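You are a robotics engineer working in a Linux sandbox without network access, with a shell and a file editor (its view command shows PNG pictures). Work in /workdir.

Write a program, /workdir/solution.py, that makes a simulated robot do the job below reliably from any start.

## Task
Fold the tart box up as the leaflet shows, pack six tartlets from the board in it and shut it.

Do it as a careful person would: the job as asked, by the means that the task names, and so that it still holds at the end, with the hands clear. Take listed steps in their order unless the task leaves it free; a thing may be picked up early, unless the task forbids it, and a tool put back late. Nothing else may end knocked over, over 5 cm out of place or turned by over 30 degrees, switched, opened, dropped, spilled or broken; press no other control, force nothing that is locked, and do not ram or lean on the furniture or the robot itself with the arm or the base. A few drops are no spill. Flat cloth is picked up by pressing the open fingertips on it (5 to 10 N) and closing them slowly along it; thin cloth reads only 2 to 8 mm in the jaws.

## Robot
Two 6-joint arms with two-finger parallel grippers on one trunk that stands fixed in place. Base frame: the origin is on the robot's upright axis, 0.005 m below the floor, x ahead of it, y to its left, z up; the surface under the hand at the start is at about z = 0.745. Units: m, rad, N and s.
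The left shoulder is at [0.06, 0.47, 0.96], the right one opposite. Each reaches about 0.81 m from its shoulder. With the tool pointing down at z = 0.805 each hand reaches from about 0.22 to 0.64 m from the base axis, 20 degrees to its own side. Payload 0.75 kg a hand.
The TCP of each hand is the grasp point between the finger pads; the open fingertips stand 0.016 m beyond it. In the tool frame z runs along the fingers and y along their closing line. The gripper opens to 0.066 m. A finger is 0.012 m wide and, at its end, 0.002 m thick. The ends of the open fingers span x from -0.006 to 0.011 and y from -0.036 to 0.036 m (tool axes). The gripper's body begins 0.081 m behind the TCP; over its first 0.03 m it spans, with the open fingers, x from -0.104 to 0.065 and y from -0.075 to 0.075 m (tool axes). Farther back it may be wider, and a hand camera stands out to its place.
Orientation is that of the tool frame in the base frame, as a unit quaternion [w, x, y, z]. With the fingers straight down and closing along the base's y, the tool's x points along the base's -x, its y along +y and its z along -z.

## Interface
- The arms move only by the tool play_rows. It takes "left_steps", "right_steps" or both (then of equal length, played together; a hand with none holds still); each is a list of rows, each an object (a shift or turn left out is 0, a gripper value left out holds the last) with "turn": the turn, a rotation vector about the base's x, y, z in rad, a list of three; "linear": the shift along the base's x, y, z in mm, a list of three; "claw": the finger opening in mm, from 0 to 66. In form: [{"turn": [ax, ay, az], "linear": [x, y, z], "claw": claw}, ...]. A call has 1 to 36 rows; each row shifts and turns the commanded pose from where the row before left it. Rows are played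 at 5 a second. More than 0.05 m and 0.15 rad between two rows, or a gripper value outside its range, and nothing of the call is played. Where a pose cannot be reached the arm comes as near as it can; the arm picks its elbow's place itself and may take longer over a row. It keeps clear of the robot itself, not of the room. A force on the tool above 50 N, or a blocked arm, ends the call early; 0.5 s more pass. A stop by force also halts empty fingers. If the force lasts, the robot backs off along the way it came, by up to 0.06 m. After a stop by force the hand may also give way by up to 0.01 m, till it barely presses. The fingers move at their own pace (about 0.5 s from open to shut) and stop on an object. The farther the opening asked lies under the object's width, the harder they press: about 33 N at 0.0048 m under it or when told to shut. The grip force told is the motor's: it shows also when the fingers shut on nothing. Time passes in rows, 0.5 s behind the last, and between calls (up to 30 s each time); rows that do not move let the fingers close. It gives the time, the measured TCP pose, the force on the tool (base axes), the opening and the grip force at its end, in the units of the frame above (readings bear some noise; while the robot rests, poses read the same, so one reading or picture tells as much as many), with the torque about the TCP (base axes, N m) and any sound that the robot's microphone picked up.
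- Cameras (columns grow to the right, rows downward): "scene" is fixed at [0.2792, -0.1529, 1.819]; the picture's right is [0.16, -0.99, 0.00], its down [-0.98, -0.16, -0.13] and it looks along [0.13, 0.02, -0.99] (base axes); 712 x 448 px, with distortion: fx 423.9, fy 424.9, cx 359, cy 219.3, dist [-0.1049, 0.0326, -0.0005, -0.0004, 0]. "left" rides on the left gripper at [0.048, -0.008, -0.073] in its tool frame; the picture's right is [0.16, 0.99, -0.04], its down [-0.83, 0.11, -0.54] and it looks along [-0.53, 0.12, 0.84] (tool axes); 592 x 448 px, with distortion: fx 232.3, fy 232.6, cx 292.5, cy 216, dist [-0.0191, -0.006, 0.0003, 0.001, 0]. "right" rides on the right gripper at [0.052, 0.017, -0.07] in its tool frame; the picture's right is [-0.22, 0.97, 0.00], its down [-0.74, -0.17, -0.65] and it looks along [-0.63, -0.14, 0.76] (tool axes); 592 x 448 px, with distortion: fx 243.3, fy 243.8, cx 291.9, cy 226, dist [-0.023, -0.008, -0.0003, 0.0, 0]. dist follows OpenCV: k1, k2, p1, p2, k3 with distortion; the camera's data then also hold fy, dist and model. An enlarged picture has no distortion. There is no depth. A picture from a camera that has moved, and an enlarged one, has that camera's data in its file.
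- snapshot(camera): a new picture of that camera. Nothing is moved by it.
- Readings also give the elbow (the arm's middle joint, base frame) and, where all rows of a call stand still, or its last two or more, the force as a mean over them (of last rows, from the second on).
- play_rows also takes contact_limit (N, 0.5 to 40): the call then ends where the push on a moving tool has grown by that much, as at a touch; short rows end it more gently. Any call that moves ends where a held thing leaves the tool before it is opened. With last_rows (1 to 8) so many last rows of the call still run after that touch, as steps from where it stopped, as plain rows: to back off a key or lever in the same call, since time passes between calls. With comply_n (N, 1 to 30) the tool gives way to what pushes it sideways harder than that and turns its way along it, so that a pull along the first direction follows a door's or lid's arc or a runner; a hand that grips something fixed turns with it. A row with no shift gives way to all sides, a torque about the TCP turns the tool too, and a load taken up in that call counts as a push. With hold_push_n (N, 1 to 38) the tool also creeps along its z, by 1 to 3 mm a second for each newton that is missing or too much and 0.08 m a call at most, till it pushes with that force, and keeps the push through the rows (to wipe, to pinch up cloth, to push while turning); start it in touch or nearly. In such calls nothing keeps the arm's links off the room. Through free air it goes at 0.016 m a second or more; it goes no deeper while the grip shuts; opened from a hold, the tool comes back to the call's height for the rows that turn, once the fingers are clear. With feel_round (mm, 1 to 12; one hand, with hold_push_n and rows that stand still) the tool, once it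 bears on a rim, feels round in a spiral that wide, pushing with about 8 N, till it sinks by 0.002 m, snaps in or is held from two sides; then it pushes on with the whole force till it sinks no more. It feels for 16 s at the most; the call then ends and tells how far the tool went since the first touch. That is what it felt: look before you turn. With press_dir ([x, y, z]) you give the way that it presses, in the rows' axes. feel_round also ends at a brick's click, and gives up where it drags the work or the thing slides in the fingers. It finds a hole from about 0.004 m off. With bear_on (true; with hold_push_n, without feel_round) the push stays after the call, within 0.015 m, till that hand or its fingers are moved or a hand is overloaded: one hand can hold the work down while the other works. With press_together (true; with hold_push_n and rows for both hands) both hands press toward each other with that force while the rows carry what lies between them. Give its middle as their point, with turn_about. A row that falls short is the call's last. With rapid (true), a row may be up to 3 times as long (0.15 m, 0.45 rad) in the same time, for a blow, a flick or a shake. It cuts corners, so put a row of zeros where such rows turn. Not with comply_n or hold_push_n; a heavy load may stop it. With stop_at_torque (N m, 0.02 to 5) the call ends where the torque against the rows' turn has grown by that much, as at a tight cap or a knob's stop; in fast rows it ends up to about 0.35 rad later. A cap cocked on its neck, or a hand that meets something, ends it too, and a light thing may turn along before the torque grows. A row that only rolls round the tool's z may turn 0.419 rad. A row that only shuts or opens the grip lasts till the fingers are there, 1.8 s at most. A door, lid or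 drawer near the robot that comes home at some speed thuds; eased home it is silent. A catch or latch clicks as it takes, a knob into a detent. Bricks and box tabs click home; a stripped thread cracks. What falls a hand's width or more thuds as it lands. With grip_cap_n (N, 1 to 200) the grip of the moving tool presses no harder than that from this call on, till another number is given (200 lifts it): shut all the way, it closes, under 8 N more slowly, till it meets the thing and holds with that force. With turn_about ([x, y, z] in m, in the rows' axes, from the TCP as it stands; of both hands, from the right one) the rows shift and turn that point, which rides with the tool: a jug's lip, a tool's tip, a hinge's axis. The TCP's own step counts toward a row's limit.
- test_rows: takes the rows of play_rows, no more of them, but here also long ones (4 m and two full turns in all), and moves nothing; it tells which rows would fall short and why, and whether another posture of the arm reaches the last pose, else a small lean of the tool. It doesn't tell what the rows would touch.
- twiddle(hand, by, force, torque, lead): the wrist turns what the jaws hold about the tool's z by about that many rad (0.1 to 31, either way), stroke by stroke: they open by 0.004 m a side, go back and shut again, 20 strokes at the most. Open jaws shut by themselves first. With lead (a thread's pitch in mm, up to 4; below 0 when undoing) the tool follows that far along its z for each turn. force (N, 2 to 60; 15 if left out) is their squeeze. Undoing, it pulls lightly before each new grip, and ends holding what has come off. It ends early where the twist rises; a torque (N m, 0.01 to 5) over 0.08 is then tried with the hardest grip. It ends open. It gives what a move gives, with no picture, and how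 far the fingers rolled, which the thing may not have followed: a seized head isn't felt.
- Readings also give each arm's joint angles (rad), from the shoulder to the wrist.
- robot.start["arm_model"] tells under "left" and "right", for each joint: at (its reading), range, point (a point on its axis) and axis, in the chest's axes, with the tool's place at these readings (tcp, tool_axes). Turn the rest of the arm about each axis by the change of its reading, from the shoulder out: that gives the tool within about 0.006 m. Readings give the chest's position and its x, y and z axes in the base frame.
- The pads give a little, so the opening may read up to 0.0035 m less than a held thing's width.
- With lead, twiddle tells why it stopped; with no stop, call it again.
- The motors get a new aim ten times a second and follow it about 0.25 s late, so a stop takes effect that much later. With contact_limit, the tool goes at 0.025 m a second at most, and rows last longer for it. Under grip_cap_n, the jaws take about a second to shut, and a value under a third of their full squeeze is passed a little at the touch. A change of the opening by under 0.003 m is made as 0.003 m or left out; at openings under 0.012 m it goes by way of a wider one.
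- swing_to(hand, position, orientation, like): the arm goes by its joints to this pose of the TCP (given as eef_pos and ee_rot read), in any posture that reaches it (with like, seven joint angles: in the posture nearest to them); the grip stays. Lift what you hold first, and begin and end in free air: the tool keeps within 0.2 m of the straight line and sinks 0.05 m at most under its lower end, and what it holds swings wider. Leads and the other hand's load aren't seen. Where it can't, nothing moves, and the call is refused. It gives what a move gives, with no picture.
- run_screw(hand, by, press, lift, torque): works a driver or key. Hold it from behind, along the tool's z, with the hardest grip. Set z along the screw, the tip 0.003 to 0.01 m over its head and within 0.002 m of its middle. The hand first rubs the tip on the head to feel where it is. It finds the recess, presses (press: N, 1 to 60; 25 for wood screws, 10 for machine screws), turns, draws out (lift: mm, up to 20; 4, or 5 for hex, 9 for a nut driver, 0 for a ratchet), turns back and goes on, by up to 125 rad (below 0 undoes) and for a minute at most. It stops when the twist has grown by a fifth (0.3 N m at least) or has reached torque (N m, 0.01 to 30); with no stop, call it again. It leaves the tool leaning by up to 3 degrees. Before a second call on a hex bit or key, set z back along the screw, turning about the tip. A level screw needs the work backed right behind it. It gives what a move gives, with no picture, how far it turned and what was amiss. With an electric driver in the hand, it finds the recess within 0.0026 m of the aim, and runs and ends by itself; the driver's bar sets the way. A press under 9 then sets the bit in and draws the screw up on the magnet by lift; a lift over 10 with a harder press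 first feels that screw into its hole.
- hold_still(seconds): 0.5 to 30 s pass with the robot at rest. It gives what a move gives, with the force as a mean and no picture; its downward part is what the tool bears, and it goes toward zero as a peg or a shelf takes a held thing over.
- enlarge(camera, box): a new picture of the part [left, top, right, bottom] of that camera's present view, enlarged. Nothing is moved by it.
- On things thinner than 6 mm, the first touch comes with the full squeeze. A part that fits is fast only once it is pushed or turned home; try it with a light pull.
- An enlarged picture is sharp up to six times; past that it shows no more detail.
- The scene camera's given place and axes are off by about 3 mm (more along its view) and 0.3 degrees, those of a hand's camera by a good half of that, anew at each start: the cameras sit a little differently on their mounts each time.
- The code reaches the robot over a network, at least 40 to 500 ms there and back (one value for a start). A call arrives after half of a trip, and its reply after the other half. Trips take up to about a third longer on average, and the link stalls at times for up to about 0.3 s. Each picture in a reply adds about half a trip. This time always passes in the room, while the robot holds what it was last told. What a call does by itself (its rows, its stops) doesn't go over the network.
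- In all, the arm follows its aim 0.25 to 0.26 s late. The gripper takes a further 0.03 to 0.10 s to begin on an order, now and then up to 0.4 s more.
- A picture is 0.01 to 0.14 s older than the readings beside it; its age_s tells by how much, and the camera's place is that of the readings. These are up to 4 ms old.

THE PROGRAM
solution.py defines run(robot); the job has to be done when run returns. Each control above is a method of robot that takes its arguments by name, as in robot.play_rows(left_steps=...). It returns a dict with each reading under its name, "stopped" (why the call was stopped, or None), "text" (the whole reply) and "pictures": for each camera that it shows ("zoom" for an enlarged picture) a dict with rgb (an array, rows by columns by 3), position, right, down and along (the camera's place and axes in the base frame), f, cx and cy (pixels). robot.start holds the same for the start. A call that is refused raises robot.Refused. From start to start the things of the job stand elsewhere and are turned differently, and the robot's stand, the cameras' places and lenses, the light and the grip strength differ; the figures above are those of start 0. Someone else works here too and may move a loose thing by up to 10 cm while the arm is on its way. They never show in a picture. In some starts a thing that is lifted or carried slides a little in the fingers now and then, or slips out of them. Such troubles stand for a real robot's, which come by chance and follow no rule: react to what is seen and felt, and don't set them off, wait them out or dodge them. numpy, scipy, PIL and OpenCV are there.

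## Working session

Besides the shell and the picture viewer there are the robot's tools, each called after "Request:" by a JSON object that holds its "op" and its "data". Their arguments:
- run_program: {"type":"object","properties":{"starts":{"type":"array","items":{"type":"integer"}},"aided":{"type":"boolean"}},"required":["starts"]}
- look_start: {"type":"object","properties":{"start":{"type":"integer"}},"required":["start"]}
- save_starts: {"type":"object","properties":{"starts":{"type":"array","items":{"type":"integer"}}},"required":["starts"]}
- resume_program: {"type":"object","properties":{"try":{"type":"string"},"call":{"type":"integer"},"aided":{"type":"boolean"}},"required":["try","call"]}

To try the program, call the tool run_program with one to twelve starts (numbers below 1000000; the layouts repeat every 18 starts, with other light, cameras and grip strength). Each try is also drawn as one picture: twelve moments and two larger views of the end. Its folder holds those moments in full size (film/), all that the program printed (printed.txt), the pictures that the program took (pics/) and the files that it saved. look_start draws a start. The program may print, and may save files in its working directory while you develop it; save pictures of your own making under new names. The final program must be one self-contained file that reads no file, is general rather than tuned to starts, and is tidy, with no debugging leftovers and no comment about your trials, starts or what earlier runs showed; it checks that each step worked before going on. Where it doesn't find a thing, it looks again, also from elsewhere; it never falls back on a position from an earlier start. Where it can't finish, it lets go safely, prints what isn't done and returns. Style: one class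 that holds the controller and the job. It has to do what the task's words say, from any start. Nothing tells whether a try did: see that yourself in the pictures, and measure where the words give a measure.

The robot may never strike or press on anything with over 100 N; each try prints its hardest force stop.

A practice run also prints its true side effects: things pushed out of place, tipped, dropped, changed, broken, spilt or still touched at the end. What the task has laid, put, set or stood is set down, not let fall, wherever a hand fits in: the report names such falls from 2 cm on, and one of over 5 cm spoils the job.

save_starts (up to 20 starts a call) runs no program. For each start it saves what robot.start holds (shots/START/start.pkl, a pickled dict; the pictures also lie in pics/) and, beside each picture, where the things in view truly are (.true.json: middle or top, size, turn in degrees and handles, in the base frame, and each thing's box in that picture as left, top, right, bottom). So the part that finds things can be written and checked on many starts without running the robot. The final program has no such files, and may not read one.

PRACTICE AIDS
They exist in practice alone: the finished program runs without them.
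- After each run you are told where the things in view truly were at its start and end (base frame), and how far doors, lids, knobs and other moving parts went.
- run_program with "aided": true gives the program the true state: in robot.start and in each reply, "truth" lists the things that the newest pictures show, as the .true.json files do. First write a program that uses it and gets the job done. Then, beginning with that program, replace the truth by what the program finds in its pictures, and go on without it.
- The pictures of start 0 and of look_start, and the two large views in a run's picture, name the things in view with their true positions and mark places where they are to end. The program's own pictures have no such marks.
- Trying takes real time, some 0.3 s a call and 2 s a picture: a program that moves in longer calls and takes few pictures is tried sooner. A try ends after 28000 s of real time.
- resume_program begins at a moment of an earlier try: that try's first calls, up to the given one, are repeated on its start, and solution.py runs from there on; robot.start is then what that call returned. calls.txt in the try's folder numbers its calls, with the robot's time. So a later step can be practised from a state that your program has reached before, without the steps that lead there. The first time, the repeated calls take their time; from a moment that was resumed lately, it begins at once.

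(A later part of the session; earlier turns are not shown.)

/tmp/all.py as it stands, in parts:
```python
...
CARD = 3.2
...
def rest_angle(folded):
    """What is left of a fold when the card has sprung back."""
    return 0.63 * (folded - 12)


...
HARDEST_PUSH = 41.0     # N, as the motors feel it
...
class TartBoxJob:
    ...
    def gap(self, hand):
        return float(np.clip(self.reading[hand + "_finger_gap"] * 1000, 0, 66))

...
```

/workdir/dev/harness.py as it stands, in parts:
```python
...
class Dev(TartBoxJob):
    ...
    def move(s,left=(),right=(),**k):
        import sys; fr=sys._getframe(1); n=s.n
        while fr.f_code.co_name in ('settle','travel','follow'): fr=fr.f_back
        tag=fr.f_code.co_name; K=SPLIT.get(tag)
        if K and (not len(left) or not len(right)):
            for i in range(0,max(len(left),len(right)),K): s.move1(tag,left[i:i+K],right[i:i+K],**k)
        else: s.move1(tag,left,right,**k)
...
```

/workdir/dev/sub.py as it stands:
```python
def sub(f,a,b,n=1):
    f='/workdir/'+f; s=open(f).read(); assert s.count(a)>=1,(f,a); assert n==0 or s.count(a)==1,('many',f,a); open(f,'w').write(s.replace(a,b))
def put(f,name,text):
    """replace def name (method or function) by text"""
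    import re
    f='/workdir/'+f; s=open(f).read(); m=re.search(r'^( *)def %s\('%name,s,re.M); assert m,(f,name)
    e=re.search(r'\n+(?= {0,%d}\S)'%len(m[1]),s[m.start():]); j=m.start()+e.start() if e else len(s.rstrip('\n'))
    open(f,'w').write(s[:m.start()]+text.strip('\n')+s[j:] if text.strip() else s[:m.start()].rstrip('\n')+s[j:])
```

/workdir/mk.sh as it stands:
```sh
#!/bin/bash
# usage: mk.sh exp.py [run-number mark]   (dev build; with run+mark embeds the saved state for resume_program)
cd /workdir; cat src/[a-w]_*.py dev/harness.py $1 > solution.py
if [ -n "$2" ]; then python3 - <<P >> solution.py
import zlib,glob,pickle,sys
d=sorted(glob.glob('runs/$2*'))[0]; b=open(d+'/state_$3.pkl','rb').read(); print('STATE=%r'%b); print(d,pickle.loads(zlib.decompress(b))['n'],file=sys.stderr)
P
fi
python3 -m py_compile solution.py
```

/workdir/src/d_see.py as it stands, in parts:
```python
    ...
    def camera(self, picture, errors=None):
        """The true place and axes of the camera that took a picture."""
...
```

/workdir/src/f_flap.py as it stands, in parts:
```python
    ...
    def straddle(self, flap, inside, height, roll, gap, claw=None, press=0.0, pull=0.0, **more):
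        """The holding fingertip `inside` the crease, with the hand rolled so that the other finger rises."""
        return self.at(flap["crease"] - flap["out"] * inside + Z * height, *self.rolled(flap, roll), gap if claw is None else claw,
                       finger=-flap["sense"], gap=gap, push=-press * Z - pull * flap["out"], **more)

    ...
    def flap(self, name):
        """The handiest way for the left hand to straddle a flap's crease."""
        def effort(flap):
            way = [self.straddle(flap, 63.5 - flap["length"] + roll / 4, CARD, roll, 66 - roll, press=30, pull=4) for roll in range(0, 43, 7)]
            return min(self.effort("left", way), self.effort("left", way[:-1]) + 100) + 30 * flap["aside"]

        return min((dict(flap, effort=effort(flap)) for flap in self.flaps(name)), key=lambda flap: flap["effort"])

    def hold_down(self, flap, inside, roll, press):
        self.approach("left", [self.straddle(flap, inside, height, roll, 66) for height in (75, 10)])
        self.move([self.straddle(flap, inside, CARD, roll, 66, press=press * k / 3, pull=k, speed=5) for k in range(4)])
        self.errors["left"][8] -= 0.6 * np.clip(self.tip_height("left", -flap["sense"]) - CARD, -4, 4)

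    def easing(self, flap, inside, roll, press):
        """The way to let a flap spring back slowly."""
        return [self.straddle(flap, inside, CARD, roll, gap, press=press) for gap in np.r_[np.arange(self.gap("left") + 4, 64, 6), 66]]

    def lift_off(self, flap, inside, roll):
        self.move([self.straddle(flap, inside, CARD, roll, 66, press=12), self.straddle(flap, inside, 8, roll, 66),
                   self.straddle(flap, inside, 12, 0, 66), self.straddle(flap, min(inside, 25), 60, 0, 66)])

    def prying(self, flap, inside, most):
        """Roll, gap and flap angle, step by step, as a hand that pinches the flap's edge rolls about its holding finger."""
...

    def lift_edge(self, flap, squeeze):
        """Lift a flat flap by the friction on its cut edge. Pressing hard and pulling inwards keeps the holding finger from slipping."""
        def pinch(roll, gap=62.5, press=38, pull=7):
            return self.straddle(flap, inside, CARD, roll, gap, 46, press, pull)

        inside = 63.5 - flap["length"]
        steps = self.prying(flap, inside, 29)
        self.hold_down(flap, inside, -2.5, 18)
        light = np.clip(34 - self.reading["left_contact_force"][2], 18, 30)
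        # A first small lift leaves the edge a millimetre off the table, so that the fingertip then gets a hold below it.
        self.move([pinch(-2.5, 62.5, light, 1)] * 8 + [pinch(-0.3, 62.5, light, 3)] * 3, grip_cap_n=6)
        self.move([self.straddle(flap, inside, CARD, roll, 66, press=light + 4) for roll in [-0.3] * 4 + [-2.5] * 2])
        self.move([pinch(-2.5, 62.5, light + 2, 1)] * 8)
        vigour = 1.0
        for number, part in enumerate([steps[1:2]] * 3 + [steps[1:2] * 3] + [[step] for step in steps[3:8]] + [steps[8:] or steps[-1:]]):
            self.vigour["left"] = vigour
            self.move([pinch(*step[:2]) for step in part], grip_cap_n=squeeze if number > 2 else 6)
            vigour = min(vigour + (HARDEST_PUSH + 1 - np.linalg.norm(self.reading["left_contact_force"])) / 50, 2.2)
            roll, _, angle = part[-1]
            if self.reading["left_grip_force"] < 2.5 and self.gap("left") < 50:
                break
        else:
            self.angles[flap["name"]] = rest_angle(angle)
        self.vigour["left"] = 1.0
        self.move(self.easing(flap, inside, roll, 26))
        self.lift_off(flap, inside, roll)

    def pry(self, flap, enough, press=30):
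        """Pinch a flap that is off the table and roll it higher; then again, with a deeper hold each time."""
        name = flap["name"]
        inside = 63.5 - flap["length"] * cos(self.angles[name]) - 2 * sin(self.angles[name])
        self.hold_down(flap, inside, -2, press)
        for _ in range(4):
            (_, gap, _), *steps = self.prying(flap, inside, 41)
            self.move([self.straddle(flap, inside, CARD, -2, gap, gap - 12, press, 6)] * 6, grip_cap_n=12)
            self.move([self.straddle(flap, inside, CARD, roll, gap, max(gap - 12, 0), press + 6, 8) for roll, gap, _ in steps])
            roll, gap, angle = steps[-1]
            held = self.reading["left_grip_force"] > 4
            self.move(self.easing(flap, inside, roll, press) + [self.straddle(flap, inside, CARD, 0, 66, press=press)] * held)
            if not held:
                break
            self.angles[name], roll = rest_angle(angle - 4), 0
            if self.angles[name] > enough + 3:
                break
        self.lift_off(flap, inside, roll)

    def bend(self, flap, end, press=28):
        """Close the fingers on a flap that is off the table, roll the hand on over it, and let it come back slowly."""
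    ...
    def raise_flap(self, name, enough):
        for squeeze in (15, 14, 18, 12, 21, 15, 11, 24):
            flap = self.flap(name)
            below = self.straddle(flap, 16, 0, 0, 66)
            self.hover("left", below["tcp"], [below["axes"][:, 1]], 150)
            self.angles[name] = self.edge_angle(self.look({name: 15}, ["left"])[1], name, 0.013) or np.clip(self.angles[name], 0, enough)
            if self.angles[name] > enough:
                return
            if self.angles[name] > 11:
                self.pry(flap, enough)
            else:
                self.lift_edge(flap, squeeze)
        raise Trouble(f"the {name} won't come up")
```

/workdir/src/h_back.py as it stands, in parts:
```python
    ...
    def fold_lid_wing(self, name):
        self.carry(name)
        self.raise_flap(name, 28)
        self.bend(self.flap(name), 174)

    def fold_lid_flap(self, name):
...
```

```bash
cd /workdir && python3 - <<'E'
s=open('src/f_flap.py').read()
a=s.index('    def lift_edge'); b=s.index('    def pry(self')
s=s[:a]+'''    def lift_edge(self, flap, squeeze):
        """Lift a flat flap by the friction on its cut edge. Pressing hard and pulling inwards keeps the holding finger from slipping."""
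        def pinch(step, press=38, pull=7):
            return self.straddle(flap, inside, CARD, *step[:2], 46, press, pull)

        inside = 63.5 - flap["length"]
        low, ajar, steps = (-2.4, 62.5), (-0.3, 62.5), self.prying(flap, inside, 29)
        self.hold_down(flap, inside, low[0], 18)
        light = np.clip(34 - self.reading["left_contact_force"][2], 18, 30)
        # A first small lift leaves the edge a millimetre off the table, so that the fingertip then gets a hold below it.
        self.move([pinch(low, light, 1)] * 8 + [pinch((-1.7, 62.5), light, 3)] * 3 + [pinch(ajar, light, 3)] * 3, grip_cap_n=6)
        self.move([self.straddle(flap, inside, CARD, roll, 66, press=light + 2) for roll, _ in [ajar] * 4 + [low] * 2])
        self.move([pinch(low, light + 4, 1)] * 8)
        vigour = 0.9
        for number, part in enumerate([[low]] * 2 + [[low] * 3, steps[1:3]] + [[step] for step in steps[3:8]] + [steps[8:] or steps[-1:]]):
            self.vigour["left"] = vigour
            self.move([pinch(step) for step in part], grip_cap_n=squeeze if number > 1 else 6)
            wanted = HARDEST_PUSH - (5 if number < 3 else 0)     # the joints' friction adds to the push once the hand rolls
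            vigour = min(vigour + (wanted - np.linalg.norm(self.reading["left_contact_force"])) / 50, 2.2)
            if self.reading["left_grip_force"] < 2.5 and self.gap("left") < 50:
                break
        else:
            self.angles[flap["name"]] = rest_angle(steps[-1][2])
        self.vigour["left"] = 1.0
        self.move(self.easing(flap, inside, part[-1][0], 26))
        self.lift_off(flap, inside, part[-1][0])

'''+s[b:]
s=s.replace("(15, 14, 18, 12, 21, 15, 11, 24)","(13, 13, 17, 11, 14, 20, 12, 16)")
open('src/f_flap.py','w').write(s)
E
cat src/j_shut.py; cat dev/x1.py; cat st.sh
```

```text
    # ---- Shutting

    def lengthwise(self, hold, place, lean, gap=0.0, finger=0, push=(0, 0), speed=10):
        """The front (-1) or rear (1) fingertip at a place (y, z) over the box's middle line, the hand leaning backwards."""
        sense, aside = hold
        along = (-Y * sin(lean) - Z * cos(lean)) * cos(aside) + X * sin(aside)
        return dict(self.at(vec(0, *place), along, (Y * cos(lean) - Z * sin(lean)) * sense, gap, finger=finger * sense, speed=speed,
                            push=vec(0, *push)), hold=hold, lean=lean)

    def backing(self, hold):
        """The left hand's way from the lid to behind the back wall."""
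        return [self.lengthwise(hold, (y, z), lean) for y, z, lean in ((10, 120, 45), (112, 75, 25), (106, 28, 10), (94, 28, 10))]

    def pressing_lid(self, hold, above, span=110, gap=0):
        return self.lengthwise(hold, on_lid(above, span), 45, gap, -1, -2 * vec(sin(above), cos(above)))

    def lower_lid(self):
        """The right hand holds the box while the left swings the back wall up and the lid over."""
        def swing(hold):
            under = (383, 60, 24), (343, 30, 24), (243, 50, 24), (223, 54, 36), (203, 58, 48), (183, 62, 60), (163, 60, 66), (135, 57, 66)
            over = (84, 75, 50), (76, 95, 30), (67, 110, 10), (58, 110, 0), (49, 110, 0), (28, 110, 0)
            return [self.lengthwise(hold, (y, z), 45, gap, 1) for y, z, gap in under] + [self.pressing_lid(hold, *step) for step in over]

        grip = self.hold_box()
        self.look()
        way = self.best_ways(left=[swing(hold) + self.backing(hold) for hold in LID_HOLDS])[:-5]
        hold = way[0]["hold"]
        self.follow("left", way, within=3)
        self.release_box(grip)
        # A box that slides ahead under the finger leaves its back wall leaning; the finger then follows it.
        for above in (25, 21, 18):
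            self.move([self.pressing_lid(hold, above + 10), self.pressing_lid(hold, above)])
            self.angles.update({"back wall": 90, "lid": 90 - above})
            self.look(LID_ANGLES)
            if self.angles["back wall"] > 86:
                break
        return hold

    def cornering(self, hold, lean, place, push=0.0, depth=29):
        """One fingertip on the lid's flap, `depth` below the other one, which keeps the lid down."""
        return self.lengthwise(hold, place, lean, depth / sin(24 - lean) - 2, -1, (push, -2), speed=4)

    def tuck_lid_flap(self, behind, span, fold):
        """The right hand takes the lid over by its front crease and folds the flap in, while the left backs the box.

        The left hand ends on the lid again. Returns whether the flap went in.
        """
        def right(*place, **more):
            return self.cornering(way[0]["hold"], way[0]["lean"], *place, **more)

        def left(push=0.0):
            return self.lengthwise(behind, (94, 28), 10, push=(-push, 0), speed=4)

        def hand_back(above):
            self.move(self.backing(behind)[2:0:-1] + [self.lengthwise(behind, on_lid(above + by, 105), 35) for by in (15, 0)])

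        self.move([self.pressing_lid(behind, 25)])
        self.angles.update({"back wall": 90, "lid": 65})
        way = self.best_ways(right=[[self.cornering((sense, aside), lean, on_lid_flap(above, 62), depth=35) for above in (50, 40, 25, 12)]
                                    for sense in (1, -1) for aside in (0, 12, 24) for lean in (-32, -39, -45)])
        self.approach("right", [shifted(point, self.box_frame()[1] @ Y * -38, push=np.zeros(3)) for point in way])
        self.look({**LID_ANGLES, "lid flap": 15}, ["right"])
        flap = np.clip(self.angles["lid flap"], 55, 72)
        self.settle("right", [right(on_lid_flap(36, flap), depth=32)], 2.5)
        self.move(right=[right(on_lid_flap(above, angle, span), depth=32) for above, angle in ((30, flap), (25, flap), (24, flap + 16))])
        self.move(self.backing(behind))
        # Only the flap's spring keeps the lid shut, so it is folded no farther than it takes to clear the wall.
        push = 1.5
        for above, angle in [(24, 86), (24, 96)] + [(above, fold) for above in (24, 24, 20, 16, 13, 10.5)]:
            self.move([left(push / 2)], [right(on_lid_flap(above, angle, span), push)])
            _, short, low = self.lag("right") - self.lag("left") * Y
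            print("tuck", round(push, 1), self.lag("right") - self.lag("left"))  # DEV
            push = max(push + 0.35 * short, 0)
            if push > 8 or low < -7:
                self.move([left()], [right(on_lid_flap(24, 86, span), depth=35)])
                hand_back(22)
                self.move(right=[right((y, 112), depth=50) for y in (-90, -125)])
                return False
        self.move([left()], [right((y, 53), push) for y, push in ((-77, 2), (-78, 0))])
        if not self.still_folded(LID_ANGLES, LID_ESCAPED, (90, 80, 98), trust=0.1):
            raise Trouble("the lid has slipped from under the finger")
        self.look({**LID_ANGLES, "lid flap": 25})
        hand_back(7)
        self.move(right=[right((-86, 64)), dict(right((-125, 105)), speed=15)])
        return True

    def press_lid(self, behind):
        """Press the lid all the way home, unless it is blocked high up; if it is only level, it comes up again."""
        for above, push in (6, 3), (3, 3), (0, 3), (-3, 4), (-4, 7), (-4, 11):
            self.move([self.lengthwise(behind, on_lid(above, 110), 35, push=(-push / 3, -push), speed=4)] * 2)
            ajar = self.tip_height("left") - on_lid(0, 110)[1]
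            if ajar > 18 or (push > 5 and ajar < -2):
                break
        self.move([self.lengthwise(behind, on_lid(above, 110), 35, speed=3) for above in (0, 8)])

    def lid_is_shut(self):
        middle = self.box_frame()[0][None]
        self.angles.update(zip(LID_ANGLES, LID_SPRUNG))
        showing = self.find_tartlets(self.close_up(np.r_[middle, middle + Z * 130], 170), CARD, middle, 100)
        return len(showing) < 2 and self.still_folded(LID_ANGLES, LID_SPRUNG)

    def shut_lid(self):
        if self.angles["lid"] > 20 and self.lid_is_shut():
            way = self.best_ways(left=[[self.lengthwise(hold, on_lid(above, 105), 35) for above in (40, 18)] for hold in LID_HOLDS])
            self.follow("left", way)
            behind = way[0]["hold"]
        else:
            self.look(dict.fromkeys(LID_ANGLES, 12))
            behind = self.lower_lid()
            if not any(self.tuck_lid_flap(behind, span, fold) for span, fold in ((25, 106), (21, 110), (27, 114))):
                raise Trouble("the lid's flap won't go in behind the front wall")
        self.press_lid(behind)
        self.park(*HANDS)
        self.call("hold_still", seconds=5)
        if not self.lid_is_shut():
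            raise Trouble("the lid springs open")
AIDED=False
QUIET|={'tuck_lid_flap','lower_lid','let_go','roll_front_wall'}
NAMES='cal sides ears front back packed shut'.split()
def exp(g):
    if not STATE: g.wake(*HANDS)
    k=NAMES.index({'be':'front','flat':'front'}.get(g.stage,g.stage))+1 if STATE else 0
    for n,(what,f) in list(zip(NAMES,g.steps()))[k:]:
        if not g.attempt(what,f): print('Not done',n); return
        g.mark(n)
#!/bin/bash
# st.sh run : one-line status per start
for d in /workdir/runs/$1*; do echo "${d##*_}: $(grep -h '^== mark' $d/out.txt | tail -2 | head -1 | cut -d' ' -f3-) | $(grep -h '^TROUBLE\|^Trouble\|held up\|Error\|^REFUSED\|^Not done\|^Packing\|^Shutting' $d/out.txt | sed 's/ (the readings are from after the stop)//; s/; the commanded pose is now the measured one//; s/.run., .exp., //' | cut -c1-${2:-130} | uniq -c | tr -s ' ' | tr '\n' ';')"; done
```

```bash
cd /workdir && for r in runs/13[89]_*; do echo "${r##*_}: $(grep -o -E "edge lf [0-9. ]+|lf[=~][-0-9]+|mark (flat|back|packed|shut)" $r/out.txt | sed 's/edge lf/e/;s/\.0 /:/;s/lf//;s/mark //' | tr '\n' ' ' | cut -c1-170)"; done
```

```text
start202: ~0 e 84:0.003 =3 =4 =9 =16 =44 =20 ~21 e 24:0.007 =119 =64 ~64 e 60:0.145 ~65 =65 flat =59 back packed ~70 ~65 =65 ~49 =76 =78 =79 =65 ~65 ~63 ~47 =76 =77 =80 =65 ~65 ~62
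start207: 
start213: ~-6 e 42:0.005 =2 =7 =13 =47 =19 ~27 e 31:0.008 =138 =72 ~27 e 73:0.16 ~76 flat =60 back packed ~92 ~66 =66 ~68 =117 =115 ~98 =110 =95 =93 =91 =90 shut 
start214: ~-4 e 8:0.009 =1 =7 =13 =14 ~20 e 7:0.016 =17 =22 =29 =24 ~30 e 21:0.036 =119 =63 ~66 e 63:0.158 ~67 flat =54 back packed ~54 ~62 =63 ~69 =114 =115 =112 ~97 =110 =91 =89 
start217: ~0 e 43:0.003 =3 =9 =15 =45 =20 ~26 e 40:0.002 =130 =70 ~26 e 69:0.11 ~72 flat =63 back packed ~64 ~71 =70 ~75 =114 =116 ~98 =99 =89 =88 =86 shut 
start220: ~-1 e 37:0.003 =2 =3 =8 =14 =46 =19 ~22 e 89:0.004 =121 =64 ~68 e 65:0.182 ~69 flat =58 back packed ~62 ~57 =64 ~60 =117 =120 =118 ~98 =96 =92 =90 =88 =87 shut 
start222: ~-1 e 27:0.01 =3 =9 =14 =48 =20 ~25 e 29:0.015 ~33 =28 ~33 e 34:0.02 ~56 =52 flat =46 back packed ~51 ~53 =52 ~52 =113 =114 =117 ~98 =104 =93 =89 =86 shut 
start223: ~-1 e 36:0.006 =3 =8 =14 =47 =20 ~23 =123 =65 ~69 e 65:0.135 ~69 flat =50 back packed ~56 ~64 =65 ~66 =114 =115 =113 ~98 =111 =62 =55 =41 =38 =35 =28 =15 =38 ~33 ~39 ~34 
start224: ~-1 e 89:0.006 =3 =9 =15 =48 =20 ~22 e 15:0.012 =120 =63 ~68 e 65:0.122 ~67 flat =55 back packed ~50 ~53 =64 ~64 =126 =117 =113 ~89 =98 =94 =92 =91 =89 =86 shut 
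start225: ~-13 e 41:0.003 =3 =8 =14 =46 =19 ~33 e 28:0.014 =138 =71 ~30 e 74:0.171 ~75 flat =55 back packed ~61 ~67 =68 ~73 =118 =119 =117 ~98 =115 =93 =92 =90 =89 shut 
start226: 
start227: ~1 e 31:0.003 =3 =8 =15 =48 =20 ~23 e 25:0.007 =122 =68 ~-1 e 68:0.194 ~70 flat =57 back packed ~57 ~65 =67 ~76 =106 =107 =111 ~98 =108 =94 =93 =91 =90 shut 
start202: ~0 e 97:0.003 =3 =0 ~1 ~1 e 30:0.003 =3 =4 =9 =12 =15 =18 =48 =20 ~21 e 23:0.007 =123 =64 ~64 e 61:0.145 ~61 flat =57 back packed ~59 ~56 =64 ~46 =115 =118 ~98 =102 =91 =
start207: ~2 e 122:0.003 =3 =8 =11 =14 =1 ~3 e 121:0.003 =4 =10 =13 =15 =17 =42 =16 ~20 e 41:0.003 =17 =117 =62 ~65 e 63:0.084 ~65 flat =56 back packed ~59 ~60 =62 ~64 =108 =109 =1
start226: ~-1 e 103:0.003 =3 =8 =12 =14 =18 =48 =20 ~25 e 38:0.004 =130 =67 ~71 e 67:0.142 ~71 flat =52 back packed ~57 ~67 =67 ~69 =115 =114 ~98 =109 =94 =92 =89 =88 shut 
start227: ~1 e 31:0.003 =3 =9 =12 =15 =18 =49 =21 ~23 e 26:0.006 =12 =102 =60 ~62 e 59:0.173 ~61 flat =53 back packed ~53 ~58 =60 ~68 =109 =110 =116 ~98 =113 =94 =93 =90 shut 
start228: ~-2 e 39:0.002 =3 =8 =11 =14 =18 =19 ~9 ~20 e 98:0.002 =119 =61 ~64 e 60:0.126 ~68 =64 flat =57 back packed ~63 ~64 =65 ~70 =110 =116 =111 ~98 =105 =93 =90 =88 =87 shut 
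start229: ~1 e 36:0.003 =2 =8 =11 =14 =17 =49 =20 ~23 e 83:0.003 =125 =67 ~70 e 67:0.151 ~70 flat =61 back packed ~66 ~66 =66 ~66 =115 =117 =115 ~98 =95 =90 =88 =86 shut 
start230: ~-1 e 30:0.003 =1 =7 =10 =12 =16 =9 ~8 e 27:0.003 =12 =18 =21 =24 =26 =56 =24 ~31 e 28:0.026 =25 =139 =75 ~79 e 76:0.203 ~79 flat =63 back packed ~69 ~68 =65 ~67 =121 =11
start231: ~0 e 37:0.004 =3 =8 =12 =15 =17 =48 =20 ~23 e 104:0.004 =125 =64 ~68 e 65:0.112 ~68 flat =56 back packed ~60 ~64 =63 ~64 =108 =109 =105 ~98 =96 =92 =90 =87 shut 
start232: ~-4 e 96:0.005 =3 =9 =12 =15 =18 =48 =19 ~23 e 98:0.004 =20 =124 =65 ~69 e 65:0.158 ~68 flat =50 back packed ~76 ~65 =65 ~70 =111 =109 ~99 =100 =94 =91 =89 =88 shut 
start233: ~-0 e 94:0.003 =3 =9 =12 =16 =18 =45 =20 ~23 e 38:0.004 =124 =66 ~69 e 67:0.119 ~69 flat =59 back packed ~64 ~67 =66 ~74 =122 =115 =114 ~98 =99 =91 =90 =88 =87 shut 
start234: ~0 e 36:0.002 =2 =8 =11 =14 =17 =48 =20 ~25 e 110:0.002 =16 =132 =70 ~74 e 72:0.133 ~74 flat =55 back packed ~71 ~70 =69 ~74 =108 =106 ~98 =99 =94 =91 =90 =89 shut 
start235: ~0 e 37:0.002 =3 =8 =12 =14 =17 =6 ~7 e 37:0.002 =7 =10 =9 =14 =17 =19 =21 =44 =18 ~23 e 38:0.002 =30 =122 =68 ~72 e 68:0.154 ~72 flat =61 back packed ~66 ~59 =69 ~69 =11
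```

```bash
cd /workdir && python3 - <<'E'
exec(open('dev/sub.py').read())
sub('src/h_back.py','''        self.raise_flap(name, 28)
        self.bend(self.flap(name), 113)
''','''        """Fold the flap just so far that it can be tucked in."""
        for end in (122, 130, 138):
            self.raise_flap(name, 28)
            if self.angles[name] > 57:
                return
            self.bend(self.flap(name), end)
''')
E
sed -i "s/^QUIET|=.*/QUIET|={'tuck_lid_flap','lower_lid','let_go','roll_front_wall'}/" dev/x1.py; ./mk.sh dev/x1.py
```

```text
(no output)
```

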